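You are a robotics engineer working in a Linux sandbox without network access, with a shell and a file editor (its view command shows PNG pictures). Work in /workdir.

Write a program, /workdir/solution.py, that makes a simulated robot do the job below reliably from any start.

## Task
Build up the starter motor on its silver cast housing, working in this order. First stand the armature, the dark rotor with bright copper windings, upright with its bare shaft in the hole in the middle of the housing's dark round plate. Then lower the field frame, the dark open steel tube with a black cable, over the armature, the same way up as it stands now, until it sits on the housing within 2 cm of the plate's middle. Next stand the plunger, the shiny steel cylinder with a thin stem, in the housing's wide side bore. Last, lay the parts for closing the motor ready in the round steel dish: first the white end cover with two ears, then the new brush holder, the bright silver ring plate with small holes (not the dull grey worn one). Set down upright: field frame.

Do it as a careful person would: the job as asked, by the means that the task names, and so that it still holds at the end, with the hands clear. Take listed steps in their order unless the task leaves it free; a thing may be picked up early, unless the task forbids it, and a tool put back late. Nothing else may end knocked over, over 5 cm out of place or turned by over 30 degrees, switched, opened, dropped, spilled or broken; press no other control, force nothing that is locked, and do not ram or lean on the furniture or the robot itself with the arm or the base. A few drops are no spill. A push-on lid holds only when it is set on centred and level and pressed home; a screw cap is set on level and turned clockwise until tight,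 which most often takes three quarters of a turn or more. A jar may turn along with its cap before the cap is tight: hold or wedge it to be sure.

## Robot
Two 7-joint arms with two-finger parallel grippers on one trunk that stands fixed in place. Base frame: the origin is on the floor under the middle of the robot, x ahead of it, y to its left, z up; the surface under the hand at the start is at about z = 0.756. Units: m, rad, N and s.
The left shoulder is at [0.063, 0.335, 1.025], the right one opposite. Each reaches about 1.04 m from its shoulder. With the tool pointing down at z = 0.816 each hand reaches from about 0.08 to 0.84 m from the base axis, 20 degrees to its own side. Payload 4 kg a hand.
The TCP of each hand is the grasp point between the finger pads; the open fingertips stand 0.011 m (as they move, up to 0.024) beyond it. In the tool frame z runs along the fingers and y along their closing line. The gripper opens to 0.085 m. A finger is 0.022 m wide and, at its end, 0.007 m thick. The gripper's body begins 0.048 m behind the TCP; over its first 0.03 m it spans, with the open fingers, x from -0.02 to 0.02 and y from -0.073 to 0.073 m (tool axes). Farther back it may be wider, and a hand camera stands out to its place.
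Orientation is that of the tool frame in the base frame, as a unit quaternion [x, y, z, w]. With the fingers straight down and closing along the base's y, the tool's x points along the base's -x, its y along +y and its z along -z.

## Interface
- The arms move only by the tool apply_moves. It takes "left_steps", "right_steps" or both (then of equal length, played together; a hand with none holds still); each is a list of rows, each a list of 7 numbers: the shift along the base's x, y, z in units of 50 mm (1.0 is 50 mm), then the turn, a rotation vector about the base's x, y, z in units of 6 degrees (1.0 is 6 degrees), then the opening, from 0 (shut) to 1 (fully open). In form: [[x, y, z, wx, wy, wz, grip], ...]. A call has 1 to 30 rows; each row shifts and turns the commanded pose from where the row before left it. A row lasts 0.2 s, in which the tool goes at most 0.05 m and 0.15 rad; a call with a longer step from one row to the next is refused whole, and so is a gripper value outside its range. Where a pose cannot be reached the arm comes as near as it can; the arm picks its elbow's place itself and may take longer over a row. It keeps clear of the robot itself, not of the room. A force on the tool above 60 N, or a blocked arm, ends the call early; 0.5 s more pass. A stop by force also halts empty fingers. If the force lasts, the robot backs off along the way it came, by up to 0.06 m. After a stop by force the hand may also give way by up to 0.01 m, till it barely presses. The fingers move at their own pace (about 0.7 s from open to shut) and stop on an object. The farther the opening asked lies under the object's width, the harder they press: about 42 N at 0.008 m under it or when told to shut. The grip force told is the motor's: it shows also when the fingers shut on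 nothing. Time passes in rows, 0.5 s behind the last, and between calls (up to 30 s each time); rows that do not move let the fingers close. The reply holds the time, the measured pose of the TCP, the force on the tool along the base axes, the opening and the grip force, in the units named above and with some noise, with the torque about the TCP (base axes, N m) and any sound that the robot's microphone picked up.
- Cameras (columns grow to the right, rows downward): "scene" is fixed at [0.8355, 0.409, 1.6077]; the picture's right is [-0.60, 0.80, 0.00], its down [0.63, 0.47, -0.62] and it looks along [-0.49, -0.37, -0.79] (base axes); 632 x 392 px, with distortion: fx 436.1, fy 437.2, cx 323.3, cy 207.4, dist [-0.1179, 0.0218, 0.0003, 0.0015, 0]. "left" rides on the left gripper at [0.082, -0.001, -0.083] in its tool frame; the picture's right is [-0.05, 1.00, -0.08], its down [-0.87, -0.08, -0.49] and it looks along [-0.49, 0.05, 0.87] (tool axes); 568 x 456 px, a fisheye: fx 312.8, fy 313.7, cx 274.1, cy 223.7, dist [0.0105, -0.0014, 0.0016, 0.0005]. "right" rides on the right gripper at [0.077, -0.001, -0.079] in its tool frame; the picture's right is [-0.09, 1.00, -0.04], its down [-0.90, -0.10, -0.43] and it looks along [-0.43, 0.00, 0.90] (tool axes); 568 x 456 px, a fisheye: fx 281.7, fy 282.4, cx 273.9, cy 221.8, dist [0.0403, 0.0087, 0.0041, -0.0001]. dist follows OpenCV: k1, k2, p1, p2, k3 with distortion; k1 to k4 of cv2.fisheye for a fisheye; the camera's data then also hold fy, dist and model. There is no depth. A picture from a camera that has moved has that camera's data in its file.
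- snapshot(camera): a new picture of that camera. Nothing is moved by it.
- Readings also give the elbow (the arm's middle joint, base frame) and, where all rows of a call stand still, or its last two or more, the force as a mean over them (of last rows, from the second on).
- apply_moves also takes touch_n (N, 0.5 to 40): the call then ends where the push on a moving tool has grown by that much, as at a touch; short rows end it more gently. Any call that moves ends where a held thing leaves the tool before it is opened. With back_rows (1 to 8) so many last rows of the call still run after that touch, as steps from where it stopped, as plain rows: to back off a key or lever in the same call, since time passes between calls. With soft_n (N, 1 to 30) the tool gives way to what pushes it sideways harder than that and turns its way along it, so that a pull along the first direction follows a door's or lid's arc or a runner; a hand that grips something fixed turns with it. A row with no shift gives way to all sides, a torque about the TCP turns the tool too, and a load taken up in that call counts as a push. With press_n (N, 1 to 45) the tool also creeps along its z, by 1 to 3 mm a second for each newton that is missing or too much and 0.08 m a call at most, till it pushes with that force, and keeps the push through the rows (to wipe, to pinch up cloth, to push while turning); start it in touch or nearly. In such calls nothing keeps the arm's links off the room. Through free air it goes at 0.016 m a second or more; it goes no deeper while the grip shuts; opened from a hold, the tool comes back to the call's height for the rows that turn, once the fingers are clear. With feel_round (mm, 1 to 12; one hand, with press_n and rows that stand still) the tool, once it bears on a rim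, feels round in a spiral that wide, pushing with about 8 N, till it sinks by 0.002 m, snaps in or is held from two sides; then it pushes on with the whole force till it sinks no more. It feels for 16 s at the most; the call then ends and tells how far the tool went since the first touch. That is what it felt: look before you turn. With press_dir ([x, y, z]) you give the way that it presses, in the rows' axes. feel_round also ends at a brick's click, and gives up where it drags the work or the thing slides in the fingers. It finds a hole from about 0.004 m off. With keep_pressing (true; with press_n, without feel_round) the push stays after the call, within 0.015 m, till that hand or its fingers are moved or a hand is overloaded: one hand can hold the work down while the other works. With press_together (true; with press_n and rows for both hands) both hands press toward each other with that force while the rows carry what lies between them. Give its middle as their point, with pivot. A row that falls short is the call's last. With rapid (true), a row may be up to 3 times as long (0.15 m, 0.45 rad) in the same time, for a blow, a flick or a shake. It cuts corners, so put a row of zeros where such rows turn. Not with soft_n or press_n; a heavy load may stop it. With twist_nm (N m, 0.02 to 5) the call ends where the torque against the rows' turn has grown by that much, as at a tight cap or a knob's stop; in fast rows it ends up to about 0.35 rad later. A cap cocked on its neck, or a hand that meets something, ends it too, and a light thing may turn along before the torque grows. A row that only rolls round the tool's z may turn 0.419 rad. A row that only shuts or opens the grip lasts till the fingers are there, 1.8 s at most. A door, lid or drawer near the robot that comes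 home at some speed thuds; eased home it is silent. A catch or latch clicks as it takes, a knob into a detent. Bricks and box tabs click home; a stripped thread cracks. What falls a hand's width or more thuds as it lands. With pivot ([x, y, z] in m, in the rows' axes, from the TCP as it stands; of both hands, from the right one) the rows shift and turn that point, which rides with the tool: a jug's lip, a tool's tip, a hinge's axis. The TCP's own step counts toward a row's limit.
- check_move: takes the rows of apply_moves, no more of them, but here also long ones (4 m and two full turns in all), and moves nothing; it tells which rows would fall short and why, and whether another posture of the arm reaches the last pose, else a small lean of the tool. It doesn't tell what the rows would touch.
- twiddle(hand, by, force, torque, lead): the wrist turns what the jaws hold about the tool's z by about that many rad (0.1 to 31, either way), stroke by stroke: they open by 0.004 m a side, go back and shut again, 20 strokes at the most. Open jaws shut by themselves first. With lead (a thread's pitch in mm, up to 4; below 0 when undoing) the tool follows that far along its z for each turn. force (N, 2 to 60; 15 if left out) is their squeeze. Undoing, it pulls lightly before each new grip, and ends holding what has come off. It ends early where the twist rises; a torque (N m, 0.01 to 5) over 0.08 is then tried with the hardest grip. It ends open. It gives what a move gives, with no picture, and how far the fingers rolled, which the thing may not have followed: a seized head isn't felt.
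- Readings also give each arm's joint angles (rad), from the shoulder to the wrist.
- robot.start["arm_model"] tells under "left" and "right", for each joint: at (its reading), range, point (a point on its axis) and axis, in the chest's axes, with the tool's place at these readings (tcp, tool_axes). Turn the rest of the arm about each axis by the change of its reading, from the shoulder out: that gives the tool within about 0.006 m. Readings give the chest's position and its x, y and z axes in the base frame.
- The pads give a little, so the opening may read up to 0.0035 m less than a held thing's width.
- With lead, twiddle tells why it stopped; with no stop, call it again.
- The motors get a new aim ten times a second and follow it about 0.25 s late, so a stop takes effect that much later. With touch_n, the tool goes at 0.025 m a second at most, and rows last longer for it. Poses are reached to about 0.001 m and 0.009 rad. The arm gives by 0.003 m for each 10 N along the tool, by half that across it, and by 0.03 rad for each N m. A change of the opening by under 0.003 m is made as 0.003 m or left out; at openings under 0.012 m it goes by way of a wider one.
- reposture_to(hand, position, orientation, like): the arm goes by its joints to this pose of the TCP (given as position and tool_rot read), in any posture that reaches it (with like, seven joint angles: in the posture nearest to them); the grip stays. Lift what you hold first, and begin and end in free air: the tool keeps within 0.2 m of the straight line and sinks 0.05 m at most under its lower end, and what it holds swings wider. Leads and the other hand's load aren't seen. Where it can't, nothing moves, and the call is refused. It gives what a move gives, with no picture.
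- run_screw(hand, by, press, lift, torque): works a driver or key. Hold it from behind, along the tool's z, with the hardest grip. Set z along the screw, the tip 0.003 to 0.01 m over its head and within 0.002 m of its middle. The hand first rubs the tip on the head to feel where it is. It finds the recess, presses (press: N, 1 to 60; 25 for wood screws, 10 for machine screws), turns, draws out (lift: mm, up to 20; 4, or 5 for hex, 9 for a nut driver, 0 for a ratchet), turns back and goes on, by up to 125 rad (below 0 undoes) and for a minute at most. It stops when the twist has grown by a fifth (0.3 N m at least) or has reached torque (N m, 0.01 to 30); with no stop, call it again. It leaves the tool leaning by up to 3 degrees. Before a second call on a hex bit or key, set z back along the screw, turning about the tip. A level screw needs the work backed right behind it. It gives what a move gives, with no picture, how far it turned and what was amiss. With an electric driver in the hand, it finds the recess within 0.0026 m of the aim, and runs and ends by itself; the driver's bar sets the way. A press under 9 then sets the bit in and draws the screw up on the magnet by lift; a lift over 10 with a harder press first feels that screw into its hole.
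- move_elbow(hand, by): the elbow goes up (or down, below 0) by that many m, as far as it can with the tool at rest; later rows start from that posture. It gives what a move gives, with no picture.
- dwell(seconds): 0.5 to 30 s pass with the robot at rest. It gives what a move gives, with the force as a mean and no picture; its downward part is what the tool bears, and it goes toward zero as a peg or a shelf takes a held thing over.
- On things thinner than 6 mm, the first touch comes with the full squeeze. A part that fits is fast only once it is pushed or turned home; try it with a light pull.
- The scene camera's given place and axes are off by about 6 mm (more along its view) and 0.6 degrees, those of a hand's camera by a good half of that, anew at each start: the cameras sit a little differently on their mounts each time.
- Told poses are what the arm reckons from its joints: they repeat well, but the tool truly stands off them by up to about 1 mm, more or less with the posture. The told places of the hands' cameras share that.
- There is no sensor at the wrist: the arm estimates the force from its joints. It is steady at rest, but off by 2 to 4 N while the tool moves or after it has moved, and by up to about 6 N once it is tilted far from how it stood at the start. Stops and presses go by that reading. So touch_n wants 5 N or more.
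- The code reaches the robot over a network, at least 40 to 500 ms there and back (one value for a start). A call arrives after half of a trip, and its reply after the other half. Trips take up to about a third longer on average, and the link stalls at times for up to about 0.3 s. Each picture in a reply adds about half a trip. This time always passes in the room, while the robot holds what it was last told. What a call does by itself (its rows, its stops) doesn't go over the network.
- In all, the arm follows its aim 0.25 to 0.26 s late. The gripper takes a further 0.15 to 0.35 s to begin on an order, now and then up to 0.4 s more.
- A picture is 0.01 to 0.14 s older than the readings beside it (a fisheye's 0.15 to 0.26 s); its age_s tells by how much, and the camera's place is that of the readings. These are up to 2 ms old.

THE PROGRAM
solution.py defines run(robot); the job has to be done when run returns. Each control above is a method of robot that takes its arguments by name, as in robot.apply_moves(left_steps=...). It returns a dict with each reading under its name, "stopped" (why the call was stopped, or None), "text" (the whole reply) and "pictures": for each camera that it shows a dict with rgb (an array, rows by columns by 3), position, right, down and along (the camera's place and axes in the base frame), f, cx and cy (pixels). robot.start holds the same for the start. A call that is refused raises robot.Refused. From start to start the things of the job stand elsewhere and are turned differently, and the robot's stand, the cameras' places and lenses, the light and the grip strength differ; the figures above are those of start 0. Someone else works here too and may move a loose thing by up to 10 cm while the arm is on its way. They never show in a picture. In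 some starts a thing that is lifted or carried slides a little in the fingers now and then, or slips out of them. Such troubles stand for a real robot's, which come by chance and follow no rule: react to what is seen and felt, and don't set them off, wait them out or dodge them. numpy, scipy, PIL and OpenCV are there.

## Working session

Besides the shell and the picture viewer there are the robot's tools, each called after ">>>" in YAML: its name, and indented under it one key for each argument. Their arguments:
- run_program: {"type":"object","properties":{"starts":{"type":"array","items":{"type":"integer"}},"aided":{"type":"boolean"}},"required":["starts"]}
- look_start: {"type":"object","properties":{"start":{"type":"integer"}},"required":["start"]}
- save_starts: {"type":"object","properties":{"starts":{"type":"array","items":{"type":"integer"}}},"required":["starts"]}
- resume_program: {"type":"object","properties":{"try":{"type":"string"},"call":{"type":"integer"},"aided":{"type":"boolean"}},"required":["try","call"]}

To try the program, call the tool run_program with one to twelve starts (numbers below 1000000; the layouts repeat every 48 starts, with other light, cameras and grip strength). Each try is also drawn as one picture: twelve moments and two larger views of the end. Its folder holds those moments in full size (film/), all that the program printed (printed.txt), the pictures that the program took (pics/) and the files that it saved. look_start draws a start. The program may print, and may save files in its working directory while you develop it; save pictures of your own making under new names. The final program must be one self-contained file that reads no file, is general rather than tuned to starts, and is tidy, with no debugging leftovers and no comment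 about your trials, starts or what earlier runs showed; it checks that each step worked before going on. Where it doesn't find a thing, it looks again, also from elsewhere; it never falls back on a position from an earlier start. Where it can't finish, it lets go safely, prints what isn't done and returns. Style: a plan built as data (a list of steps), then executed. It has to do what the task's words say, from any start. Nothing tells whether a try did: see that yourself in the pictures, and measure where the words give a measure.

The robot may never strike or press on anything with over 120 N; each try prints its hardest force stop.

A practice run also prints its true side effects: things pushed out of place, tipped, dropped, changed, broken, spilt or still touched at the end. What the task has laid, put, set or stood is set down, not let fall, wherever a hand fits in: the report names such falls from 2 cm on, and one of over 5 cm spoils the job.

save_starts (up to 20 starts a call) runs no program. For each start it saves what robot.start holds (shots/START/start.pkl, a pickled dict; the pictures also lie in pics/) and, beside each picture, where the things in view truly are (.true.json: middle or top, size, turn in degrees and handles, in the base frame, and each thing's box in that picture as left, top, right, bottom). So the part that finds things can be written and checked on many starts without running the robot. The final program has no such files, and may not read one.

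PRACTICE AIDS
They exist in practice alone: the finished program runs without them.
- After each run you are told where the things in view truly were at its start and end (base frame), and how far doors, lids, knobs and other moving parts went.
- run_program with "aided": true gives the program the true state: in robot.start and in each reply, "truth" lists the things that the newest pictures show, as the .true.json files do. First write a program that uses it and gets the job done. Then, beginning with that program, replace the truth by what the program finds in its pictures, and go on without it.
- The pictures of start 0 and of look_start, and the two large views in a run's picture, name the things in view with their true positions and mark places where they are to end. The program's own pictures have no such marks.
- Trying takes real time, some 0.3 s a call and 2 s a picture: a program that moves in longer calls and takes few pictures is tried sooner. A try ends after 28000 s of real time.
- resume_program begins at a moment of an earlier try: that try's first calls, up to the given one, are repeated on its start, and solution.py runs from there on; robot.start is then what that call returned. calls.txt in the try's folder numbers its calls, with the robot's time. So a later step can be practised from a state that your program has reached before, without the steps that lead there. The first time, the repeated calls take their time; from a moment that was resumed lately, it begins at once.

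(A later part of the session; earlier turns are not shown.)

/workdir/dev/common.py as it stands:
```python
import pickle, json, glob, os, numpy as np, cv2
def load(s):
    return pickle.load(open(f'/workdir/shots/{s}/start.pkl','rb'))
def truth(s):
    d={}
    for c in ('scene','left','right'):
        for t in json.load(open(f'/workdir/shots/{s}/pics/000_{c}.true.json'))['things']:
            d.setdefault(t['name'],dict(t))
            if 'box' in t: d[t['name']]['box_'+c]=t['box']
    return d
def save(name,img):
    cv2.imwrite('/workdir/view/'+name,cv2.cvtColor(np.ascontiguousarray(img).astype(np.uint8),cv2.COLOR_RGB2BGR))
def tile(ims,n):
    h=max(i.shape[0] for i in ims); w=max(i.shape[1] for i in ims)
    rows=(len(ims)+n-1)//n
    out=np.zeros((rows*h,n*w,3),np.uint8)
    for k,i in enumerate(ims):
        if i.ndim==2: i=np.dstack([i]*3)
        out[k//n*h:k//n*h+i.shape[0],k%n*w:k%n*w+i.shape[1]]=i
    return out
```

```bash
cd /workdir/dev && cat p3_arms.py
```

```text
# ---------------------------------------------------------------- arms

def fingertip_reach(width):
    """How far the fingertips stand beyond the TCP at this opening."""
    return 0.024 - 0.013 * (width / Hand.OPEN) ** 2.5


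def gripper_bodies(width):
    """Corners of the gripper's convex pieces in the tool frame, at this opening."""
    half, tip = width / 2, fingertip_reach(width)
    finger = list(product((-0.013, 0.013), (half - 0.002, half + 0.012), (tip - 0.04, tip + 0.002)))
    knuckle = list(product((-0.015, 0.015), (half, half + 0.029), (tip - 0.06, tip - 0.039)))
    link = [(x, y, z) for x in (-0.02, 0.02)
            for y, z in ((half, tip - 0.041), (half + 0.014, tip - 0.04), (0.004, -0.085), (0.076, -0.085))]
    palm = list(product((-0.034, 0.034), (-0.04, 0.04), (-0.09, -0.068)))
    return [np.array(piece) * [1, side, 1] for piece in (finger, knuckle, link, palm) for side in (1, -1)]


def hand_balls(width):
    """Balls (mm, tool frame) that cover the gripper at this opening, its camera and the wrist."""
    half, tip = width / 2 / MM, fingertip_reach(width) / MM
    finger = [(7, half + 4, tip - 4, 4), (5, half + 6, tip - 20, 7), (7, half + 12, tip - 46, 13)]
    return ([(sx * x, sy * y, z, r) for x, y, z, r in finger for sx in (1, -1) for sy in (1, -1)]
            + [(0, side * (0.6 * half + 28), -62, 21) for side in (1, -1)]
            + [(0, 0, -108, 43), (0, 0, -160, 47), (0, 0, -210, 47), (0, 0, -260, 50),
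               (80, 0, -88, 25), (60, 0, -125, 30), (60, 0, -180, 48)])


class Hand:
    """One arm with its gripper, its camera and the part that it holds."""

    OPEN = 0.085
    ROW_TIME = 0.2

    def __init__(self, robot, side, readings):
        self.robot, self.side, self.readings = robot, side, readings
        chest = Pose(np.array(readings["chest position"]), np.array(readings["chest axes"]).T)
        model = readings["arm_model"][side]
        joints = chest([*model["point"][1::2], model["tcp"]])
        self.shoulder, self.links = joints[0], np.linalg.norm(np.diff(joints, axis=0), axis=1)
        self.sign = np.sign(self.shoulder[1])
        self.home = Pose(self.shoulder + [0.33, 0.2 * self.sign, 0.11], attitude(0))
        self.mount = self.pose.inverse() @ View(readings["pictures"][side], side).told
        self.correction = Pose(np.zeros(3))
        self.opening = self.OPEN
        self.other = None  # the other hand
        self.part = None  # the shape that it holds
        self.grip = None  # how it took that part
        self.source = None  # where that part was before
        self.hold = None  # that part's pose in the tool frame
        self.claims = []  # tool poses that the other hand has to leave room for

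    def read(self, name):
        return np.array(self.readings[f"{self.side}_{name}"], float)

    @property
    def pose(self):
        return Pose(self.read("position"), Rotation.from_quat(self.read("tool_rot")).as_matrix())

    @property
    def width(self):
        return max(float(self.read("gripper_width")), 0.0)

    @property
    def holds(self):
        return bool(self.part) and self.width > self.opening + 0.003

    @property
    def at_home(self):
        return length(self.pose.at - self.home.at) < 0.02

    def look(self):
        picture = self.robot.snapshot(camera=self.side)["pictures"][self.side]
        view = View(picture, self.side, self.correction)
        for corners in gripper_bodies(self.width):
            view.blank(self.pose(corners))
        view.blank_balls(self.other.balls())
        return view

    def aiming(self, target, axes, distance):
        """The tool pose at which the camera has target in the middle of its picture."""
        return Pose(target - axes @ self.mount.along(distance), axes)

    def joints(self, pose):
        """Where the elbow, held high, and the wrist are with the tool at this pose."""
        upper, fore, hand = self.links
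        wrist = pose.along(-hand)
        span, way = length(wrist - self.shoulder), unit(wrist - self.shoulder)
        ahead = (span ** 2 + upper ** 2 - fore ** 2) / (2 * span)
        return self.shoulder + ahead * way + np.sqrt(max(upper ** 2 - ahead ** 2, 1e-4)) * unit(UP - way[2] * way), wrist

    def balls(self, pose=None, width=None):
        """Balls that cover the whole arm: as it stands, or with the tool at this pose and opening."""
        elbow, wrist = self.joints(pose) if pose else (self.read("elbow"), self.pose.along(-self.links[2]))
        arm = [*np.linspace(wrist, elbow, 4), *np.linspace(elbow, self.shoulder, 5)[1:], self.shoulder - 0.1 * UP]
        return np.vstack([(pose or self.pose).balls(hand_balls(width or self.width)), [(*at, 0.062) for at in arm]])

    def strain(self, pose, weight=0):
        """How near to their limits (1) the stretch, the wrist's bend and twist and the shoulder's torque are."""
        elbow, wrist = self.joints(pose)
        forearm, reach = wrist - elbow, wrist - self.shoulder
        twist = angle_between(np.cross(reach, UP), swing(pose.z, forearm) @ pose.axes[:, 1])
        levers = (np.array([elbow, wrist, pose.at]) - self.shoulder) @ heading(bearing(reach))
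        torque = levers @ [19.5, 19.5, 10.8 + weight]
        return np.abs([(length(reach) - 0.495) / 0.23, angle_between(forearm, pose.z) / 114, twist / 165, torque / 36.2])

    def coordinates(self, pose):
        """Position, lean and yaw, such that going straight between two keeps the wrist in range."""
        lean = swing(-UP, pose.z)
        outward = bearing(pose.along(-0.15) - self.shoulder)
        yaw = outward + wrap(bearing((lean.T @ pose.axes)[:, 0]) - outward)
        return np.concatenate([pose.at, Rotation.from_matrix(lean).as_rotvec(degrees=True), [yaw]])

    def between(self, start, goal, step, turn_step, eased=False):
        """Poses on the way to goal, at most step (m) and turn_step (degrees) apart."""
        first = self.coordinates(start)
        way = self.coordinates(goal) - first
        count = max(length(way[:3]) / step, length(way[3:]) / turn_step)
        paces = np.ones(max(int(np.ceil(count)), 1))
        if eased and count > 0.4:
            paces = np.concatenate([[0.5], paces[1:], [0.5]])
        return [Pose(c[:3], Rotation.from_rotvec(c[3:6], degrees=True).as_matrix() @ attitude(c[6]))
                for c in first + np.outer(np.cumsum(paces) / paces.sum(), way)]

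    def rows(self, goals, step, turn_step, eased):
        rows, last = [], self.pose
        for goal in goals:
            for here in self.between(last, goal, step, turn_step, eased):
                spin = Rotation.from_matrix(here.axes @ last.axes.T).as_rotvec(degrees=True)
                rows.append([*((here.at - last.at) / 0.05).tolist(), *(spin / 6).tolist(), self.opening / self.OPEN])
                last = here
        return rows

    def still(self, count):
        return [[0.0] * 6 + [self.opening / self.OPEN]] * count

    def play(self, rows, **options):
        """Runs the rows; gives why they were stopped, if they were."""
        for first in range(0, len(rows), 30):
            try:
                reply = self.robot.apply_moves(**{f"{self.side}_steps": rows[first:first + 30]}, **options)
            except self.robot.Refused as refusal:
                raise Trouble(f"a move was refused: {refusal}") from refusal
            self.readings.update(reply)
            if self.part and not self.holds:
                raise Trouble(f"the {self.part.name} has slipped from the fingers")
            if reply["stopped"]:
                return reply["stopped"]
        return None

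    def reaches(self, *goals):
        step = 0.04
        while len(rows := self.rows(goals, step, 300 * step, eased=False)) > 30:
            step *= 1.3
        try:
            reply = self.robot.check_move(**{f"{self.side}_steps": rows})
        except self.robot.Refused:
            return False
        return f"{self.side} hand would fall short" not in reply

    def go(self, *goals, speed=0.2):
        """Moves through free air and makes sure of arriving."""
        for way in (goals, goals[-1:], goals[-1:]):
            rows = self.rows(way, speed * self.ROW_TIME, min(8.0, 3.0 + 25 * speed), eased=True)
            if stopped := self.play(rows + self.still(2)):
                raise Trouble(stopped)
            miss = self.pose.inverse() @ goals[-1]
            if length(miss.at) < 0.005 and Rotation.from_matrix(miss.axes).magnitude() < 0.07:
                return
            if length(miss.at) > 0.025:
                break
        raise Trouble(f"the {self.side} arm fell short of its aim")

    def feel(self, goal, force, speed=0.02):
        """Moves slowly till something pushes back with that force; tells whether something did."""
        return bool(self.play(self.rows([goal], speed * self.ROW_TIME, 1.0, eased=False), touch_n=force))

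    def set_opening(self, width):
        self.opening = float(np.clip(width, 0.0, self.OPEN))
        self.play(self.still(4))


# ---------------------------------------------------------------- the bench and what is on it

WORK_AREA = (0.28, -0.72), (1.0, 0.68)


class Scene:
    """The bench and the things of the job, as they were last seen."""

    CLUTTER_HEIGHT = 0.27

    def __init__(self, hands):
        self.hands = hands
        self.bench = 0.756
        self.places = {}
        self.missed = {}  # where the things that have gone missing were before
        self.seats = {}  # what the parts that are in place rest in
        self.free = np.zeros(2)  # the stretch of y that the job takes up; clutter may stand beyond it

    def others(self, *shapes):
        """All things but these, resting or held, with their poses."""
        loads = {hand.part: hand.pose @ hand.hold for hand in self.hands if hand.part}
        return [(shape, pose) for shape, pose in {**self.places, **loads}.items() if shape not in shapes]

    def note(self, shape, pose):
        """Notes where the thing is; what rests in it has come along."""
        before = self.missed.pop(shape, self.places.get(shape))
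        for part, seat in self.seats.items():
            if seat is shape and part in self.places:
                self.places[part] = self.places[part].shifted(pose.at - before.at)
        self.places[shape] = pose
        self.free = np.array([min(self.free[0], pose.at[1] - 0.14), max(self.free[1], pose.at[1] + 0.14)])

    def forget(self, *shapes):
        self.missed.update({shape: self.places.pop(shape) for shape in shapes if shape in self.places})

    def settle(self, shape, views, resting=(), loose=(), least=SURE):
        """Notes the part at the best of the poses, on the bench or anyhow, if the views bear it out."""
        others = self.others(shape)
        found = [fit(shape, pose, views, on_bench(pose), others) for pose in resting]
        found += [(pose, share - 0.04) for pose, share in (fit(shape, pose, views, LOOSE, others) for pose in loose)]
        found = [(pose, share) for pose, share in found if share > least]
        if shape is HOLDER:
            face = 0.028 * heading(np.arange(0, 360, 10)) + HOLDER.height * UP
            found = [(pose, share + np.ma.median(tones(pose(face), views, others))) for pose, share in found]
        if found:
            pose = max(found, key=lambda item: item[1])[0]
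            self.note(shape, face_lugs(shape, pose, views, others) if shape.lugs and resting else pose)
        return bool(found)

    def spot(self, shape, chart, loose=()):
        """Looks for the part all over the chart, and notes it if it is there."""
        poses = chart.standing(shape, self.bench) if shape.marks else []
        poses += chart.lying(shape, self.bench) if shape.can_lie else []
        if shape is BORE and PLATE in self.places:
            poses = [p for p in poses if abs(length(p.at - self.places[PLATE].at) - BORE_FROM_PLATE) < 0.01]
        return self.settle(shape, chart.views, poses, loose)

    def gaps(self, hand, balls, skip=()):
        """How far each ball is from the bench, the parts, the other arm and where unknown things may stand.

        That is to both sides of the job, and anywhere while a thing is missing.
        """
        points, (x, y, z), other = balls[:, :3], balls[:, :3].T, hand.other
        arms = [other.balls(pose) + [0, 0, 0, 0.02] for pose in (None, *other.claims)]
        lumps = np.vstack([pose.balls(shape.lumps) for shape, pose in self.places.items()] + arms)
        inside = np.zeros_like(y) if self.missed else np.minimum(y - self.free[0], self.free[1] - y)
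        unknown = np.max([inside, WORK_AREA[0][0] - x, z - self.bench - self.CLUTTER_HEIGHT, balls[:, 3] + 0.008], 0)
        gaps = [z - self.bench, (cdist(points, lumps[:, :3]) - lumps[:, 3]).min(1), unknown]
        gaps += [distances(shape, pose, points) for shape, pose in self.places.items() if shape not in skip]
        return np.min(gaps, 0) - balls[:, 3]

    def cost(self, hand, pose, width, skip=()):
        """How awkward this tool pose is; infinite where it is out of reach or touches something.

        skip holds what the hand may touch there, and has to bear.
        """
        strain = hand.strain(pose, sum(shape.weight for shape in skip))
        if strain.max() > 1:
            return np.inf
        balls = hand.balls(pose, width)
        gaps = self.gaps(hand, balls, skip)
        if gaps.min() < 0:
            return np.inf
        return np.sum(0.3 * strain ** 2 + 2 * strain ** 8) + np.sum(np.maximum(1 - gaps / balls[:, 3], 0) ** 2)

    def room(self, hand, pose):
        """The least gap round the arm and its load at this pose; below 0 where it is out of reach."""
        if hand.strain(pose).max() > 1.03:
            return -1.0
        balls = [hand.balls(pose, max(hand.opening, hand.width))]
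        if hand.part:
            rims = [(*point[:2], z, 0) for radius, *ends in hand.part.solids for z in ends
                    for point in radius * heading(np.arange(0, 360, 45))]
            balls.append((pose @ hand.hold).balls([*rims, *hand.part.lumps]))
        return self.gaps(hand, np.vstack(balls)).min()

    def route(self, hand, goal, least=0.005):
        """The lowest way to goal that keeps the arm and its load well clear of everything."""
        start, routes = hand.pose, []
        for z in np.arange(min(start.at[2], goal.at[2], self.bench + 0.4), self.bench + 0.52, 0.025):
            ends = [pose.at_height(max(z, pose.at[2])) for pose in (start, goal)]
            routes.append((min(self.room(hand, pose) for pose in hand.between(*ends, 0.02, 8)), [*ends, goal]))
            if routes[-1][0] > 0.02:
                break
        room, route = max(routes, key=lambda item: item[0])
        return route if room > least else None
```

```bash
cd /workdir/dev && sed -n 1,330p p4_job.py
```

```text
# ---------------------------------------------------------------- the plan

ALL_ROUND = tuple(range(0, 360, 15))


@dataclass(frozen=True)
class Grip:
    """A way to take a part, in mm and degrees.

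    The fingers cross the part's axis at height, where it is width across, and reach depth beyond it.
    They lean from its axis by pitch and may come from any of the sides round it; cost ranks the grips.
    """
    height: float
    width: float
    depth: float
    pitch: float = 0
    sides: tuple = ALL_ROUND
    cost: float = 0

    @property
    def opening(self):
        return min((self.width + 28) * MM, Hand.OPEN)

    def tool(self, side):
        """The tool's pose in the part's frame."""
        crossing = Pose(self.height * MM * UP, attitude(side, self.pitch))
        return Pose(crossing.along(self.depth * MM - fingertip_reach(self.width * MM)), crossing.axes)


@dataclass(frozen=True)
class Step:
    """One part to be brought to its seat, in mm and degrees.

    It is to rest with its foot level above the bench and aside from the seat's axis, tipped by tip
    and turned about its own axis by one of spins. It is lowered from stroke above that; the other
    hand watches if it is a close fit. Once let go, it may be off by slack and lean by play.
    """
    words: str
    part: Shape
    seat: Shape
    grips: tuple
    level: float
    stroke: float
    slack: float
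    play: float
    aside: float = 0
    tip: float = 0
    spins: tuple = ALL_ROUND
    close_fit: bool = False

    def goal(self, seat, spin=0):
        across = Pose(seat.at, turn(UP, -60))
        return across @ Pose(np.array([self.aside, 0, self.level]) * MM, turn([0, 1, 0], self.tip) @ turn(UP, spin))

    def error(self, places):
        """How far the part is off its goal, as a multiple of what is allowed."""
        goal, pose = self.goal(places[self.seat]), places[self.part]
        return max(length(pose.at - goal.at) / MM / self.slack, angle_between(pose.z, goal.z) / self.play)


PLAN = [
    Step("stand the armature in the hole of the housing's plate", ARMATURE, PLATE,
         grips=(Grip(184, 31.6, 10), Grip(185, 31.6, 7, -25, cost=0.5),
                Grip(118, 57, 14, -55, cost=3), Grip(118, 57, 14, -75, cost=3)),
         level=40, stroke=50, slack=6, play=4, close_fit=True),
    Step("lower the field frame over the armature", FRAME, PLATE,
         grips=(Grip(105, 77, 10, -48), Grip(100, 77, 10, -57, cost=1.5)),
         level=82, stroke=180, slack=7, play=4, close_fit=True),
    Step("stand the plunger in the side bore", PLUNGER, BORE,
         grips=tuple(Grip(69, 22.6, depth, way * pitch, (0, 180), cost=0.5 * (way > 0))
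                     for depth, pitch in ((1.4, 45), (3, 55), (4.6, 65), (6.2, 75)) for way in (-1, 1)),
         level=18, stroke=68, slack=7, play=6, close_fit=True),
    Step("lay the end cover in the dish", COVER, DISH,
         grips=(Grip(31, 36, 6, 0, (0, 90, 180, 270)), Grip(33, 36, 2.5, -20, cost=1), Grip(33, 36, 1.5, -35, cost=1.5)),
         level=14, stroke=45, slack=9, play=6, aside=-21, spins=(75, 90, 105, 255, 270, 285)),
    Step("lay the new brush holder in the dish", HOLDER, DISH,
         grips=(Grip(17, 75, 13), Grip(17, 75, 9, -25, cost=2)),
         level=36, stroke=45, slack=16, play=16, aside=22, tip=32),
]

SURVEY = [(0.42, 0.20, 1.08, 140, 0), (0.58, 0.06, 1.06, 90, -25), (0.66, 0.15, 1.18, 10, -35),
          (0.50, 0.15, 1.06, 10, 0), (0.58, 0.42, 1.08, -10, -25), (0.50, 0.45, 1.09, -70, 5),
          (0.45, 0.30, 1.07, -130, 10)]
HOVER = 0.065 * UP
NUDGES = [np.zeros(3)] + [size * MM * heading(angle) for size in (0.9, 1.8) for angle in (0, 180, 90, 270)]
ATTEMPTS = 6


# ---------------------------------------------------------------- doing it

class Job:
    """Carries out the steps with both hands."""

    def __init__(self, robot):
        readings = dict(robot.start)
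        self.hands = left, right = Hand(robot, "left", readings), Hand(robot, "right", readings)
        left.other, right.other = right, left
        self.scene = Scene(self.hands)

    def travel(self, hand, goal, least=0.005):
        route = self.scene.route(hand, goal, least)
        if not route or not hand.reaches(*route):
            raise Trouble(f"the {hand.side} arm has no free way")
        hand.go(*route, speed=0.1 if hand.part else 0.22)

    def withdraw(self, *hands):
        for hand in sorted(hands, key=lambda hand: -hand.pose.at[2]):
            if not hand.at_home:
                self.travel(hand, hand.home, least=-0.015)

    # Looking

    def survey(self):
        """Looks the bench over with both hands, calibrates their cameras and finds the things."""
        scene, views = self.scene, []
        for hand in self.hands:
            self.withdraw(hand.other)
            for x, y, z, yaw, pitch in SURVEY:
                hand.go(Pose(np.array([x, hand.sign * y, z]), attitude(-hand.sign * yaw, pitch)), speed=0.24)
                views.append(hand.look())
        offsets, points = adjust_bundle(views)
        for view, offset in zip(views, offsets):
            view.pose = view.told @ small_motion(offset)
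        for hand in self.hands:
            hand.correction = small_motion(offsets[[view.side == hand.side for view in views]].mean(0))
        heights = points[np.abs(points[:, 2] - np.median(points[:, 2])) < 0.004, 2]
        scene.bench = np.median(heights)
        chart = Chart(views, *WORK_AREA)
        for shape in SHAPES:
            scene.spot(shape, chart)
        levels = [fit(shape, pose, views, LEVEL, scene.others(shape))[0].at[2]
                  for shape, pose in scene.places.items() if pose.z[2] > 0.9]
        lift = np.median([scene.bench, *levels]) - scene.bench
        scene.bench += lift
        for shape, pose in scene.others():
            scene.note(shape, fit(shape, pose.shifted(lift * UP), views, on_bench(pose), scene.others(shape))[0])

    def watch(self, hand, target, *ways):
        """Brings the camera, if it can, to where it sees target well, looking along one of the level ways."""
        options, patch = [], target + 0.02 * heading(np.arange(0, 360, 60))
        for yaw, pitch, distance in product(range(0, 360, 30), (-70, -55, -40, 0, 20), (0.26, 0.32, 0.4, 0.5)):
            pose = hand.aiming(target, attitude(yaw, pitch), distance)
            cost = self.scene.cost(hand, pose, Hand.OPEN)
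            if cost < np.inf and pose.at[2] > self.scene.bench + 0.17 and self.scene.room(hand, pose) > 0.025:
                camera = pose @ hand.mount
                blocked = np.any([hidden(*thing, patch, camera.at) for thing in self.scene.places.items()], 0)
                askew = min(length(camera.z - unit(way - UP)) for way in ways)
                options.append((cost + 8 * distance + 4 * askew ** 2 + 4 * blocked.mean(), pose))
        hand.opening = Hand.OPEN
        for _, pose in sorted(options, key=lambda option: option[0])[:12]:
            route = self.scene.route(hand, pose)
            if route and hand.reaches(*route):
                hand.go(*route)
                return

    def search(self, shape, loose=()):
        """Looks for a missing thing: where it was last, then round about."""
        scene, free = self.scene, [hand for hand in self.hands if not hand.part]
        last = scene.missed[shape].along(shape.height / 2)[:2] if shape in scene.missed else np.mean(WORK_AREA, 0)
        patches = sorted(product((0.42, 0.68, 0.9), np.linspace(-0.54, 0.54, 5)), key=lambda at: length(at - last))
        for middle in np.array([last, *patches[:8 if shape in scene.missed else None]]):
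            hand, views = min(free, key=lambda hand: length(hand.shoulder[:2] - middle)), []
            self.withdraw(*(other for other in free if other is not hand))
            for way in heading(bearing(hand.shoulder[:2] - middle) + np.array([-90, 0, 90])):
                self.watch(hand, np.append(middle, scene.bench + 0.05), 0.6 * way)
                views.append(hand.look())
            chart = Chart(views, middle - 0.24, middle + 0.24)
            perched = [] if not loose or shape.can_lie else [
                leant for level in (0.014, 0.035) for pose in chart.standing(shape, scene.bench + level, 2)
                for leant in leanings(shape, pose, (15, 30))]
            if scene.spot(shape, chart, [*loose, *perched]):
                return
        raise Trouble(f"the {shape.name} is nowhere to be seen")

    def confirm(self, shape, views):
        """Makes sure that the thing is still where it was noted, and notes its place more exactly."""
        before = self.scene.places[shape]
        pose, share = fit(shape, before, views, on_bench(before), self.scene.others(shape))
        if share < LIKELY:
            self.scene.forget(*(HOUSING if shape in HOUSING else [shape]))
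            raise Trouble(f"the {shape.name} is not where it was")
        self.scene.note(shape, pose)

    def measure_hold(self, hand, views):
        """Finds how the part sits in the fingers now: it may have slid or swung between them."""
        tool, part = hand.pose, hand.pose @ hand.hold
        swings = np.degrees(0.012 / hand.part.height) * np.array([0, 1, -1, 2, -2])
        found = []
        for slide, angle in product((0, 0.006, 0.012, 0.018), np.unique(swings.clip(-16, 16))):
            start = part.turned(turn(tool.axes[:, 1], angle), tool.at).shifted(-slide * UP)
            pose, share = fit(hand.part, start, views, PINCHED, self.scene.others(hand.part), tool.axes)
            found.append((share - 4 * length(pose.at - part.at), pose))
        share, pose = max(found, key=lambda item: item[0])
        if share > LIKELY:
            hand.hold = tool.inverse() @ pose

    def seatings(self, step):
        """The poses that the part may have taken in its seat."""
        goal = step.goal(self.scene.places[step.seat])
        last = self.scene.missed.get(step.part, goal)
        goal = Pose(goal.at, swing(last.z, goal.z) @ last.axes)
        shifts = [] if step.close_fit else 0.007 * heading(np.arange(0, 360, 60))
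        return [pose for shift in (0, *shifts) for pose in leanings(step.part, goal.shifted(shift), (7, 14))]

    # Choosing

    def placings(self, step, hand, hold, opening):
        """The spins with which the hand can bring the part, held so, to its seat; the best first."""
        scene, options = self.scene, []
        later = [scene.places[shape].along(shape.height / 2)[:2] for other in PLAN[PLAN.index(step) + 1:]
                 for shape in (other.part, other.seat) if shape in scene.places and shape is not step.seat]
        skip = (step.part,) if step.close_fit else (step.part, step.seat)
        for spin in step.spins:
            goal = step.goal(scene.places[step.seat], spin)
            tool = goal @ hold.inverse()
            cost = scene.cost(hand, tool, opening, skip)
            if cost < np.inf and hand.strain(tool.shifted((step.stroke + 15) * MM * UP)).max() < 1:
                cost += 12 * tool.axes[2, 1] ** 2
                if later and step.part.lumps:
                    overhang = cdist(later, goal.balls(step.part.lumps)[:, :2]).min(1)
                    cost += 12 * np.sum(np.maximum(1 - overhang / 0.13, 0) ** 2)
                options.append((cost, spin))
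        return sorted(options)

    def choose_grip(self, step):
        """The hand, the grip and the tool's pose on the part that serve best both to take and to put it."""
        place, options = self.scene.places[step.part], []
        for hand, grip in product(self.hands, step.grips):
            for tool in map(grip.tool, grip.sides):
                cost = grip.cost + self.scene.cost(hand, place @ tool, grip.opening, (step.part,))
                if cost < np.inf and hand.strain((place @ tool).shifted(HOVER)).max() < 1:
                    options += [(cost + more, hand, grip, tool, spin)
                                for more, spin in self.placings(step, hand, tool.inverse(), grip.opening)[:3]]
        for _, hand, grip, tool, spin in sorted(options, key=lambda option: option[0])[:30]:
            take, put = place @ tool, step.goal(self.scene.places[step.seat], spin) @ tool
            over = put.shifted(step.stroke * MM * UP)
            route = self.scene.route(hand, take.shifted(HOVER))
            if route and hand.reaches(*route, take, take.shifted(HOVER), over, put):
                return hand, grip, tool
        raise Trouble(f"neither hand can take the {step.part.name} where it is")

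    # Handling

    def take(self, step):
        self.withdraw(*self.hands)
        hand, grip, tool = self.choose_grip(step)
        hand.opening = grip.opening
        self.travel(hand, (self.scene.places[step.part] @ tool).shifted(HOVER))
        self.confirm(step.part, [hand.look()])
        goal, hand.grip = self.scene.places[step.part] @ tool, grip
        hand.go(goal.shifted(0.75 * HOVER), speed=0.06)
        if hand.feel(goal, force=10):
            raise Trouble(f"the fingers met something on their way to the {step.part.name}")
        hand.go(goal, speed=0.02)
        hand.set_opening((grip.width + 6) * MM)
        hand.set_opening((grip.width - 15) * MM)
        if abs(hand.width / MM - grip.width) > 4:
            raise Trouble(f"the fingers did not close on the {step.part.name}")
        hand.part, hand.source = step.part, self.scene.places.pop(step.part)
        hand.hold = hand.pose.inverse() @ hand.source
        hand.go(hand.pose.shifted(0.03 * UP), speed=0.025)
        return hand

    def centre(self, hand, goal, tolerance):
        """Brings the foot of the held part to goal, correcting what the arm misses by."""
        hand.go(goal @ hand.hold.inverse(), speed=0.04)
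        for _ in range(5):
            miss = (goal.at - (hand.pose @ hand.hold).at) * [1, 1, 0]
            if length(miss) < tolerance:
                break
            hand.go(hand.pose.shifted(miss), speed=0.02)

    def sight(self, step, hand):
        """Measures anew where the seat is and how the part is held."""
        views = [hand.look()] + ([hand.other.look()] if step.close_fit else [])
        self.confirm(step.seat, views)
        seat = self.scene.places[step.seat]
        for view in views:
            seen, share = fit(step.seat, seat, [view], STANDING, self.scene.others(step.seat))
            if share > SURE:
                view.pose = view.pose.shifted(seat.at - seen.at)
        self.measure_hold(hand, views)

    def line_up(self, step, hand, spin):
        """Brings the held part to straight above its goal, by sight; gives that goal."""
        for _ in range(3):
            self.sight(step, hand)
            goal, part = step.goal(self.scene.places[step.seat], spin), hand.pose @ hand.hold
            self.centre(hand, goal.shifted(step.stroke * MM * UP), 0.35 * MM if step.close_fit else MM)
            if angle_between(part.z, goal.z) < 2:
                break
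        return goal

    def bring(self, step, hand):
        """Carries the held part to above its seat; gives the spin that it has there."""
        for _, spin in self.placings(step, hand, hand.hold, hand.grip.opening):
            tool = step.goal(self.scene.places[step.seat], spin) @ hand.hold.inverse()
            route = self.scene.route(hand, tool.shifted((step.stroke + 12) * MM * UP))
            if route and hand.reaches(*route, tool):
                hand.go(*route, speed=0.1)
                hand.claims = [tool, tool.shifted(HOVER)]
                return spin
        raise Trouble(f"the {step.part.name} cannot be brought to the {step.seat.name}")

    def lower(self, hand, level):
        """Lowers the held part till it rests; gives how far its foot is above level then."""
        for above, speed in ((6 * MM, 0.02), (-8 * MM, 0.006)):
            way = (hand.pose @ hand.hold).at[2] - level - above
            if way > 0 and hand.feel(hand.pose.shifted(-way * UP), 6, speed):
                return (hand.pose @ hand.hold).at[2] - level
        raise Trouble(f"the {hand.part.name} finds nothing to rest on")

    def put(self, step, hand):
        spin = self.bring(step, hand)
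        if step.close_fit:
            self.watch(hand.other, (hand.pose @ hand.hold).at, hand.pose.axes[:, 1], -hand.pose.axes[:, 1])
        goal = self.line_up(step, hand, spin)
        for tries, nudge in enumerate(NUDGES):
            height = self.lower(hand, goal.at[2])
            if height < (2.5 if step.close_fit and tries < 5 else step.slack) * MM:
                return
            hand.go(hand.pose.shifted(4 * MM * UP), speed=0.02)
            self.centre(hand, goal.shifted(nudge * (1 if step.close_fit else 3) + (height + 4 * MM) * UP), 0.5 * MM)
        raise Trouble(f"the {step.part.name} does not go down into its seat")

    def release(self, hand):
        """Opens the fingers, first by a little, and lifts them clear."""
        if hand.part:
```

```bash
cd /workdir/dev && sed -n 331,700p p4_job.py; cat p9_debug.py; cat build.sh sum.sh
```

```text
            self.scene.missed[hand.part] = hand.pose @ hand.hold
        opening, hand.part, hand.grip, hand.claims = max(hand.grip.opening, hand.width + 0.02), None, None, []
        hand.set_opening(hand.width + 0.004)
        hand.set_opening(opening)
        hand.go(hand.pose.shifted(HOVER), speed=0.06)

    def find(self, step):
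        """Finds whatever has gone missing."""
        held = [hand.part for hand in self.hands]
        for shape in (*HOUSING, *self.scene.missed, step.seat):
            if shape is not step.part and shape not in self.scene.places:
                self.search(shape)
        if step.part not in (*self.scene.places, *held):
            self.search(step.part, self.seatings(step))

    def attempt(self, step):
        self.withdraw(*(hand for hand in self.hands if not hand.part))
        hand = next((hand for hand in self.hands if hand.part), None) or self.take(step)
        self.put(step, hand)
        self.release(hand)
        views = [hand.look() for hand in self.hands if not hand.at_home]
        self.scene.settle(step.part, views, loose=self.seatings(step), least=LIKELY)

    def carry_out(self, step):
        """Works at the step till the part is neatly in its seat or, after some attempts, in it at all."""
        for count in range(ATTEMPTS + 1):
            try:
                self.find(step)
                if step.part in self.scene.places and step.error(self.scene.places) < (1 if count < 3 else 3.5):
                    self.scene.seats[step.part] = step.seat
                    return
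                if count < ATTEMPTS:
                    self.attempt(step)
            except Trouble as trouble:
                print(f"{step.words}: {trouble}")
                for hand in self.hands:
                    if hand.grip and not hand.holds:
                        self.release(hand)
        raise Trouble(f"it did not work in {ATTEMPTS} attempts")

    def clear(self):
        """Sets down what is still held, where it came from, and takes the hands away."""
        for hand in self.hands:
            if hand.part:
                self.withdraw(hand.other)
                self.travel(hand, (hand.source @ hand.hold.inverse()).shifted(HOVER), least=-0.015)
                self.lower(hand, hand.source.at[2])
                self.release(hand)
        self.withdraw(*self.hands)


def run(robot):
    job, open_steps = Job(robot), list(PLAN)
    try:
        job.survey()
        while open_steps:
            job.carry_out(open_steps[0])
            print("done:", open_steps.pop(0).words)
    except Trouble as trouble:
        print("giving up:", trouble)
    try:
        job.clear()
    except Trouble as trouble:
        print("the hands are not clear:", trouble)
    for step in open_steps:
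        print("not done:", step.words)


# ---- development logging
import pickle, time as _time, traceback
np.set_printoptions(precision=1, suppress=True, linewidth=200)
_LOG = open('log.txt', 'w'); _D = {'views': [], 'job': None}
def _log(*a):
    j = _D['job']; print(f"{j.hands[0].readings['t']:6.1f}" if j else '', *a, file=_LOG, flush=True)
def _p(p): return f"{p.at*1000} z{p.z*57.3} x{bearing(p.axes[:,0]):.0f}"
_N = {'armature': 'armature', 'field frame': 'field frame', 'plunger': 'solenoid plunger', 'end cover': 'end cover', 'brush holder': 'brush holder', 'dish': 'steel parts dish', 'housing': 'field frame seat', 'side bore': 'drive housing'}
def _truth(*shapes):
    T = {t['name']: t for t in _D['job'].hands[0].readings.get('truth', [])}
    for s in shapes:
        if _N[s.name] in T: _log('      TRUTH', *[v for k, v in T[_N[s.name]].items() if k in ('name', 'centre', 'top', 'yaw', 'tilt', 'foot_top_z')])
def _wrap(owner, name, after=None, before=None):
    f = getattr(owner, name, None) if owner else globals().get(name)
    if f is None: return
    def g(*a, **k):
        if before: before(*a, **k)
        t = _time.process_time(); r = f(*a, **k); _D['dt'] = _time.process_time() - t
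        if after: after(r, *a, **k)
        return r
    setattr(owner, name, g) if owner else globals().__setitem__(name, g)
_FITS = []
def _shares(shape):
    s = sorted((round(q, 2) for sh, q in _FITS if sh is shape), reverse=True)[:6]; _FITS.clear(); return s
def _look(v, h):
    v.n = len(_D['views']); j = _D['job']
    _D['views'].append((v, {s.name: (p.at, p.axes) for s, p in j.scene.others()}))
    _log('   look', v.n, h.side)
def _play(r, h, rows, **k):
    snd = [h.readings.pop(x) for x in list(h.readings) if 'sound' in x or 'heard' in x]
    _log('      ', h.side[0], len(rows), 'T' if k else ' ', _p(h.pose), 'F', h.read('wrist_force'), f'w{h.width*1000:.1f} e{length(h.joints(h.pose)[0]-h.read("elbow"))*100:.0f}/{(h.read("elbow")[2]-.756)*100:.0f}', ('foot ' + _p(h.pose @ h.hold)) if h.part else '', ('touch' if 'as was asked' in r else r) if r else '', *snd)
_wrap(Job, '__init__', lambda r, j, robot: _D.update(job=j))
_wrap(None, 'fit', lambda r, sh, *a, **k: _FITS.append((sh, r[1])))
_wrap(None, 'adjust_bundle', lambda r, V: _log('bundle', len(r[1]), r[0][:7].mean(0)*1000, r[0][7:].mean(0)*1000))
_wrap(Hand, 'look', _look)
_wrap(Hand, 'play', _play)
_wrap(Hand, 'reaches', lambda r, h, *g: r or _log('   NOREACH', h.side, _p(g[-1]), h.strain(g[-1])*100))
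_wrap(Scene, 'route', lambda r, s, h, g, *a: r or _log('   NOROUTE', h.side, _p(g)))
_wrap(Job, 'survey', lambda r, j: _log('bench', j.scene.bench))
_wrap(Job, 'search', None, lambda j, sh, *a: _log('SEARCH', sh.name))
_wrap(Job, 'confirm', lambda r, j, sh, *a: (_log('   confirm', sh.name, _shares(sh), (j.scene.places[sh].at - _D['b'].at)*1000), _truth(sh)), lambda j, sh, *a: (_FITS.clear(), _D.update(b=j.scene.places[sh])))
_wrap(Job, 'measure_hold', lambda r, j, h, v: (_log('   hold', _p(_D['b']), '->', _p(h.hold), _shares(h.part)), _truth(h.part)), lambda j, h, v: (_FITS.clear(), _D.update(b=h.hold)))
_wrap(Scene, 'settle', lambda r, s, sh, *a, **k: (_log('settle', sh.name, r and _p(s.places[sh]), _shares(sh), f"{_D['dt']:.1f}s"), _truth(sh)), lambda *a, **k: _FITS.clear())
_wrap(Step, 'error', lambda r, st, pl: r < 6 and _log('ERROR', st.part.name, round(r, 2)))
def _save(j, st):
    n = PLAN.index(st); _log('STEP', n, st.part.name, 'call', _D['calls'])
    pickle.dump(dict(bench=j.scene.bench, free=j.scene.free, places={s.name: (p.at, p.axes) for s, p in j.scene.others()}, corr=[(h.correction.at, h.correction.axes) for h in j.hands], model=j.hands[0].readings['arm_model'], t=j.hands[0].readings['t']), open(f'state{n}.pkl', 'wb'))
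_wrap(Job, 'carry_out', None, _save)
_wrap(Job, 'choose_grip', lambda r, j, st: _log('GRIP', st.part.name, r[0].side, r[1].height, r[1].pitch, _p(j.scene.places[st.part] @ r[2]), f"{_D['dt']:.1f}s"))
_wrap(Trouble, '__init__', lambda r, e, *a: _log('TROUBLE', *a, [round(q, 2) for _, q in _FITS[-1:]]))
_run = run
class _Counted:
    def __init__(s, r): s._r = r; _D['calls'] = 0
    def __getattr__(s, n):
        f = getattr(s._r, n)
        if n in ('start', 'Refused'): return f
        def g(**k): _D['calls'] += 1; return f(**k)
        return g
def run(robot):
    try:
        _run(_Counted(robot))
    except Exception:
        _log(traceback.format_exc()); print(traceback.format_exc()[-600:])
    finally:
        _log('END')
        pickle.dump({'bench': _D['job'].scene.bench, 'views': [(v.side, v.pose.at, v.pose.axes, np.packbits(v.clear > .5), pl) for v, pl in _D['views']]}, open('views.pkl', 'wb'))
#!/bin/sh
cd /workdir/dev
cat p1_core.py p2_vision.py p3_arms.py p4_job.py $1 $2 > /workdir/solution.py
python3 -c "exec(open('/workdir/solution.py').read().split('# ---- development')[0])" && wc -l /workdir/solution.py
#!/bin/sh
# sum.sh RUN_startS : key lines
grep -v '^ *[0-9.]* *[lr] ' /workdir/runs/$1/log.txt | awk '/bench/{p=1} p' | grep -v "look${2:-\\|TRUTH}" | sed 's/  */ /g; s/\[ /[/g' | cut -c1-150
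```

```bash
cd /workdir/dev && ls; ls ../runs | tail -30; cat lib.py; cat x_block.py; cat smoke.py; cat mock.py
```

```text
build.sh
c6.pkl
common.py
d6.pkl
d7.pkl
ed.py
explore1.py
explore2.py
explore3.py
lib.py
mock.py
old
p1_core.py
p2_vision.py
p3_arms.py
p4_job.py
p9_debug.py
sheet.py
show.py
smoke.py
sum.sh
t1.py
t10.py
t11.py
t12.py
t13.py
t14.py
t2.py
t3.py
t4.py
t5.py
t6.py
t7.py
t8.py
t9.py
x_block.py
004_start0
005_start0
006_start0
007_start0
008_start0
009_start0
009_start16
009_start21
009_start3
010_start3
011_start3
012_start3
013_start0
013_start2
013_start21
013_start26
013_start3
013_start5
014_start2
014_start21
from common import *
exec(''.join(open(f'/workdir/dev/{n}.py').read() for n in('p1_core','p2_vision','p3_arms','p4_job')))
import time,sys
np.set_printoptions(precision=1,suppress=True,linewidth=200)
BY={s.name:s for s in SHAPES}
def rundir(run): return '/workdir/runs/'+run if '_' in str(run) else glob.glob(f'/workdir/runs/{int(run):03d}_*')[0]
def picfile(f,corr=None):
    side=f[:-4].split('_')[-1]
    p=json.load(open(f[:-4]+'.json'));p['rgb']=cv2.imread(f)[...,::-1]
    return View(p,side,corr[side] if corr else None)
def pic(run,n,corr=None): return picfile(glob.glob(f'{rundir(run)}/pics/{n:03d}_*.png')[0],corr)
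def views(run,sel=None):
    d=rundir(run);D=pickle.load(open(d+'/views.pkl','rb'))
    F=sorted((f for f in glob.glob(d+'/pics/*.png') if not os.path.basename(f).startswith('000_')),key=lambda f:int(os.path.basename(f).split('_')[0]));out=[]
    for n in (range(len(D['views'])) if sel is None else sel):
        side,at,axes,bits,pl=D['views'][n];v=picfile(F[n]);assert v.side==side
        v.pose=Pose(at,axes);v.clear=np.unpackbits(bits)[:v.clear.size].reshape(v.clear.shape).astype(np.float32);v.places={BY[k]:Pose(*p) for k,p in pl.items()};v.n=n;v.bench=D['bench'];out.append(v)
    return out
def P_(p): return f"{p.at*1000} z{p.z*57.3} x{bearing(p.axes[:,0]):.0f}"
def overlay(v,items,k=3,half=None,others=(),gam=.7,at=None):
    im=cv2.resize((255*(v.rgb/255)**gam*(1-(1-v.clear[...,None])*[0,.25,.25])).astype(np.uint8),None,fx=k,fy=k,interpolation=cv2.INTER_CUBIC)
    for sh,pose in items:
        pts,_,_,tone=outline(sh,pose,v.pose.at);ok=in_sight(pts,v,[*items,*others])
        for p,t in zip(v.project(pts)[ok],tone[ok]): cv2.circle(im,tuple(np.round((p+.5)*k-.5).astype(int).tolist()),1 if k>1 else 0,{1:(0,255,0),-1:(255,0,0),0:(0,200,255)}[int(t)],-1)
    if half:
        c=np.round(v.project(items[0][1].along(items[0][0].height*.6) if at is None else at)*k).astype(int);im=np.pad(im,((half*k,)*2,(half*k,)*2,(0,0)));c=np.clip(c,0,[v.rgb.shape[1]*k,v.rgb.shape[0]*k]);im=im[c[1]:c[1]+2*half*k,c[0]:c[0]+2*half*k].copy()
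    cv2.putText(im,f"{getattr(v,'n','')} {v.side}",(5,16),0,.5,(255,255,0),2)
    return im

def run(robot):
    import pickle
    robot.start.setdefault('arm_model', pickle.load(open('/workdir/shots/3/start.pkl','rb'))['arm_model']) if 'arm_model' not in robot.start else None
    robot.start['pictures'] = {s: robot.snapshot(camera=s)['pictures'][s] for s in ('left','right')}
    job = Job(robot); h = job.hands[1]; h.opening = 0.062
    np.set_printoptions(precision=1, suppress=True, linewidth=200)
    def show(tag):
        e, w, t = h.read('elbow') - h.shoulder, h.pose.along(-h.links[2]) - h.shoulder, h.pose.at - h.shoulder
        u = unit(e[:2]); tau = (19.5*e + 19.5*w + 27.3*t)[:2] @ u
        print(tag, h.pose.at*1000, f'p{angle_between(h.pose.z,-UP):.0f}', 'q', np.degrees(h.read('joint angles')).round(0), 'F', h.read('wrist_force')[2], f'r{length(t[:2]):.3f} tau {tau:.1f}')
    show('start'); p = h.pose; u = unit((p.at - h.shoulder) * [1, 1, 0])
    def to(g, s=0.006):
        r = h.play(h.rows([g], s, 2, False) + h.still(2)); return str(r)[:7]
    for i in range(1, 8):
        g = p.shifted(-0.02 * i * u); to(g); to(g)
        r = to(g.shifted(0.03 * UP), 0.008); show(r)
    g = g.shifted(0.12 * UP); show(to(g, 0.024))
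    for a in (15, 25, 35, 42):
        show(to(g.turned(turn(g.axes[:, 1], a), g.at)))
    print(robot.move_elbow(hand='right', by=-0.1)['text'][:300]); h.play(h.still(1)); show('elbow')
    print(robot.move_elbow(hand='right', by=0.3)['text'][:300]); h.play(h.still(1)); show('elbow')
# runs /workdir/solution.py on a fake robot with recorded pictures
import sys,os,glob,json,pickle,runpy,numpy as np,cv2
from scipy.spatial.transform import Rotation
D='/workdir/runs/'+(sys.argv[1] if len(sys.argv)>1 else '009_start0')
P=[(f,json.load(open(f[:-4]+'.json'))) for f in sorted(glob.glob(D+'/pics/*.png'))]
os.makedirs('/tmp/smoke',exist_ok=True);os.chdir('/tmp/smoke')
class Robot:
    class Refused(Exception): pass
    def __init__(s):
        s.start=pickle.load(open('/workdir/shots/0/start.pkl','rb'));s.r={k:v for k,v in s.start.items() if k!='pictures'};s.o={'left':.085,'right':.085};s.i=0
    def check_move(s,**k): return {}
    def move_elbow(s,hand,by): return {**s.r,'stopped':None}
    def snapshot(s,camera):
        at=np.array(s.r[camera+'_position'])+Rotation.from_quat(s.r[camera+'_tool_rot']).apply([.08,0,-.08])
        s.i=min((i for i,(f,p) in enumerate(P) if camera in f),key=lambda i:np.linalg.norm(P[i][1]['position']-at)+.004*abs(i-s.i))
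        f,p=P[s.i];return {**s.r,'pictures':{camera:{**p,'rgb':cv2.imread(f)[...,::-1]}}}
    def apply_moves(s,left_steps=None,right_steps=None,**k):
        side='left' if left_steps else 'right';stop=None;json.dumps([left_steps,right_steps,k])
        for n,row in enumerate(left_steps or right_steps):
            assert np.linalg.norm(row[:3])<=1 and np.linalg.norm(row[3:6])*6<=8.59 and 0<=row[6]<=1,row
            s.r[side+'_position']=np.array(s.r[side+'_position'])+.05*np.array(row[:3])
            s.r[side+'_tool_rot']=(Rotation.from_rotvec(np.array(row[3:6])*6,degrees=True)*Rotation.from_quat(s.r[side+'_tool_rot'])).as_quat()
            o=row[6]*.085
            if abs(o-s.o[side])>1e-6: s.r[side+'_gripper_width']=o+(.015 if abs(s.o[side]-o-.021)<1e-4 else 0)
            s.o[side]=o;s.r['t']+=.2
            if k.get('touch_n') and abs(row[2])<.03 and n==4: stop='as was asked';break
        s.r[side+'_elbow']=[.15,.335 if side=='left' else -.335,1.43]
        return {**s.r,'stopped':stop}
runpy.run_path('/workdir/solution.py')['run'](Robot())
from lib import *
class Robot:
    class Refused(Exception): pass
    def __init__(s,start): s.start=start;s.r={k:v for k,v in start.items() if k!='pictures'}
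    def check_move(s,**k): return {}
    def apply_moves(s,left_steps=None,right_steps=None,**k):
        side='left' if left_steps else 'right'
        for row in left_steps or right_steps:
            assert length(row[:3])<=1 and length(row[3:6])*6<=8.59,row
            s.r[side+'_position']=np.array(s.r[side+'_position'])+.05*np.array(row[:3])
            s.r[side+'_tool_rot']=(Rotation.from_rotvec(np.array(row[3:6])*6,degrees=True)*Rotation.from_quat(s.r[side+'_tool_rot'])).as_quat()
            s.r[side+'_gripper_width']=min(row[6]*.085+.004,.085);s.r['t']+=.2
        h=s.hands[side=='right'];s.r[side+'_elbow']=h.joints(Pose(s.r[side+'_position'],Rotation.from_quat(s.r[side+'_tool_rot']).as_matrix()))[0]
        return dict(s.r)
def world(s):
    T=truth(s)
    if s+48<60:
        for k,v in truth(s+48).items(): T.setdefault(k,v)
    job=Job(Robot(load(s)));job.hands[0].robot.hands=job.hands;sc=job.scene;b=sc.bench=T['drive housing']['foot_top_z'][0]
    at=lambda n:np.array([*T[n].get('centre',T[n].get('top'))[:2],b])
    hy=T['drive housing']['yaw']
    pl=at('drive housing')+.0496*heading(hy+21.6)
    sc.note(PLATE,Pose(pl));sc.note(BORE,Pose(pl+.115*heading(hy+202.2)))
    fy=T['field frame']['yaw'];f=at('field frame')-.009*heading(fy)
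    cy=bearing(np.array(T['field lead']['corners'][0])-f) if 'field lead' in T else fy-25
    sc.note(FRAME,Pose(f,turn(UP,cy)));sc.note(ARMATURE,Pose(at('armature')))
    sc.note(COVER,Pose(at('end cover'),turn(UP,T['end cover']['yaw'])));sc.note(HOLDER,Pose(at('brush holder')))
    sc.note(DISH,Pose(at('steel parts dish') if 'steel parts dish' in T else np.array([.37,.42,b])))
    ax=turn(UP,T['solenoid plunger']['yaw']+90)@turn([0,1,0],-90)
    sc.note(PLUNGER,Pose(at('solenoid plunger')+.0113*UP-.05*ax[:,2],ax))
    for h in job.hands: h.look=lambda:None
    return job
def desc(p): return f"{bearing(p.axes[:,0]):4.0f}/{angle_between(p.z,-UP):2.0f}"
if __name__=='__main__':
  for s in map(int,sys.argv[1:]):
    if 'drive housing' not in truth(s): continue
    job=world(s);sc=job.scene;out=f'{s:2d}';t0=time.time()
    for h in job.hands: h.go(h.home)
    try:
        for st in PLAN:
            job.withdraw(*job.hands)
            h,g,tool=job.choose_grip(st);p=sc.places[st.part]@tool
            c=sc.cost(h,p,g.opening,(st.part,));h.opening=g.opening
            job.travel(h,p.shifted(HOVER));h.go(p);h.part,h.hold,h.grip=st.part,tool.inverse(),g;sc.places.pop(st.part);h.set_opening(g.width*MM)
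            c2,spin=job.placings(st,h,h.hold,g.opening)[0];goal=st.goal(sc.places[st.seat],spin)
            out+=f" | {h.side[0]}{g.pitch:3d} {desc(p)} {c:.1f}>{desc(goal@tool)} {c2:.1f}"
            if st.part is FRAME: out+=f" c{bearing(goal.axes[:,0]):4.0f} t{h.strain(p,16.5)[3]*36.2:.0f}/{h.strain(goal@tool,16.5)[3]*36.2:.0f}"
            job.travel(h,(goal@tool).shifted((st.stroke+12)*MM*UP));h.claims=[goal@tool,(goal@tool).shifted(HOVER)]
            if st.close_fit:
                job.watch(h.other,(h.pose@h.hold).at,h.pose.axes[:,1],-h.pose.axes[:,1]);out+=f" w{desc(h.other.pose)}"
            h.go(goal@tool)
            if st.close_fit: out+=f" g{sc.room(h.other,h.other.pose)*100:.0f}"
            job.release(h);sc.note(st.part,goal)
        job.withdraw(*job.hands)
    except Trouble as e: out+=' TROUBLE '+str(e)
    print(out,f'{time.time()-t0:.0f}s',flush=True)
```

```bash
cd /workdir/dev && ./sum.sh 014_start21 | tail -50; cat ../runs/014_start21/printed.txt
```

```text
 54.8 bench 0.7610472823866217
 54.8 STEP 0 armature call 32
 74.0 GRIP armature right 185 -25 [407.8 -444.6 960.5] z[6.3 -23.4 -51.9] x-75 0.8s
 79.3 confirm armature [0.64] [-0.1 0.3 -0. ]
 103.7 confirm housing [0.78] [0. 0.3 0. ]
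 103.7 hold [-78.4 1. 183.7] z[24.2 -0.1 -51.9] x-76 -> [-77.7 0.7 185.3] z[23.8 -0.1 -52.1] x-76 [0.74, 0.71, 0.5, 0.47, 0.47, 0.46]
 152.7 settle armature [599. -218.4 801.3] z[0.1 -0.7 57.3] x90 [0.68, 0.48, 0.42, 0.41, 0.4, 0.39] 0.3s
 152.7 ERROR armature 0.33
 152.7 STEP 1 field frame call 83
 162.2 GRIP field frame right 100 -57 [644.4 90.8 863.1] z[48.1 -0. -31.2] x0 0.1s
 168.0 confirm field frame [0.7] [-0.3 -0.5 -0. ]
 173.2 TROUBLE the fingers met something on their way to the field frame []
 183.5 GRIP field frame right 100 -57 [644. 90.4 863.1] z[48.1 -0. -31.2] x0 0.1s
 188.9 confirm field frame [0.7] [-0. 0.1 0. ]
 194.2 TROUBLE the fingers met something on their way to the field frame []
 204.5 GRIP field frame right 100 -57 [644. 90.5 863.1] z[48.1 -0. -31.2] x0 0.1s
 210.0 confirm field frame [0.71] [-0.4 -0.2 0. ]
 215.2 TROUBLE the fingers met something on their way to the field frame []
 225.5 GRIP field frame right 100 -57 [643.6 90.3 863.1] z[48.1 -0. -31.2] x0 0.1s
 231.0 confirm field frame [0.73] [0. 0.1 0. ]
 236.2 TROUBLE the fingers met something on their way to the field frame []
 246.5 GRIP field frame right 100 -57 [643.6 90.4 863.1] z[48.1 -0. -31.2] x0 0.1s
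 251.9 confirm field frame [0.72] [0. -0. 0.]
 261.9 TROUBLE the fingers did not close on the field frame []
 274.0 GRIP field frame right 100 -57 [643.7 90.4 863.1] z[48.1 -0. -31.2] x0 0.1s
 279.5 confirm field frame [0.7] [1.2 -1.7 0. ]
 284.7 TROUBLE the fingers met something on their way to the field frame []
 289.9 TROUBLE it did not work in 6 attempts []
 295.0 END
done: stand the armature in the hole of the housing's plate
lower the field frame over the armature: the fingers met something on their way to the field frame
lower the field frame over the armature: the fingers met something on their way to the field frame
lower the field frame over the armature: the fingers met something on their way to the field frame
lower the field frame over the armature: the fingers met something on their way to the field frame
lower the field frame over the armature: the fingers did not close on the field frame
lower the field frame over the armature: the fingers met something on their way to the field frame
giving up: it did not work in 6 attempts
not done: lower the field frame over the armature
not done: stand the plunger in the side bore
not done: lay the end cover in the dish
not done: lay the new brush holder in the dish
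```

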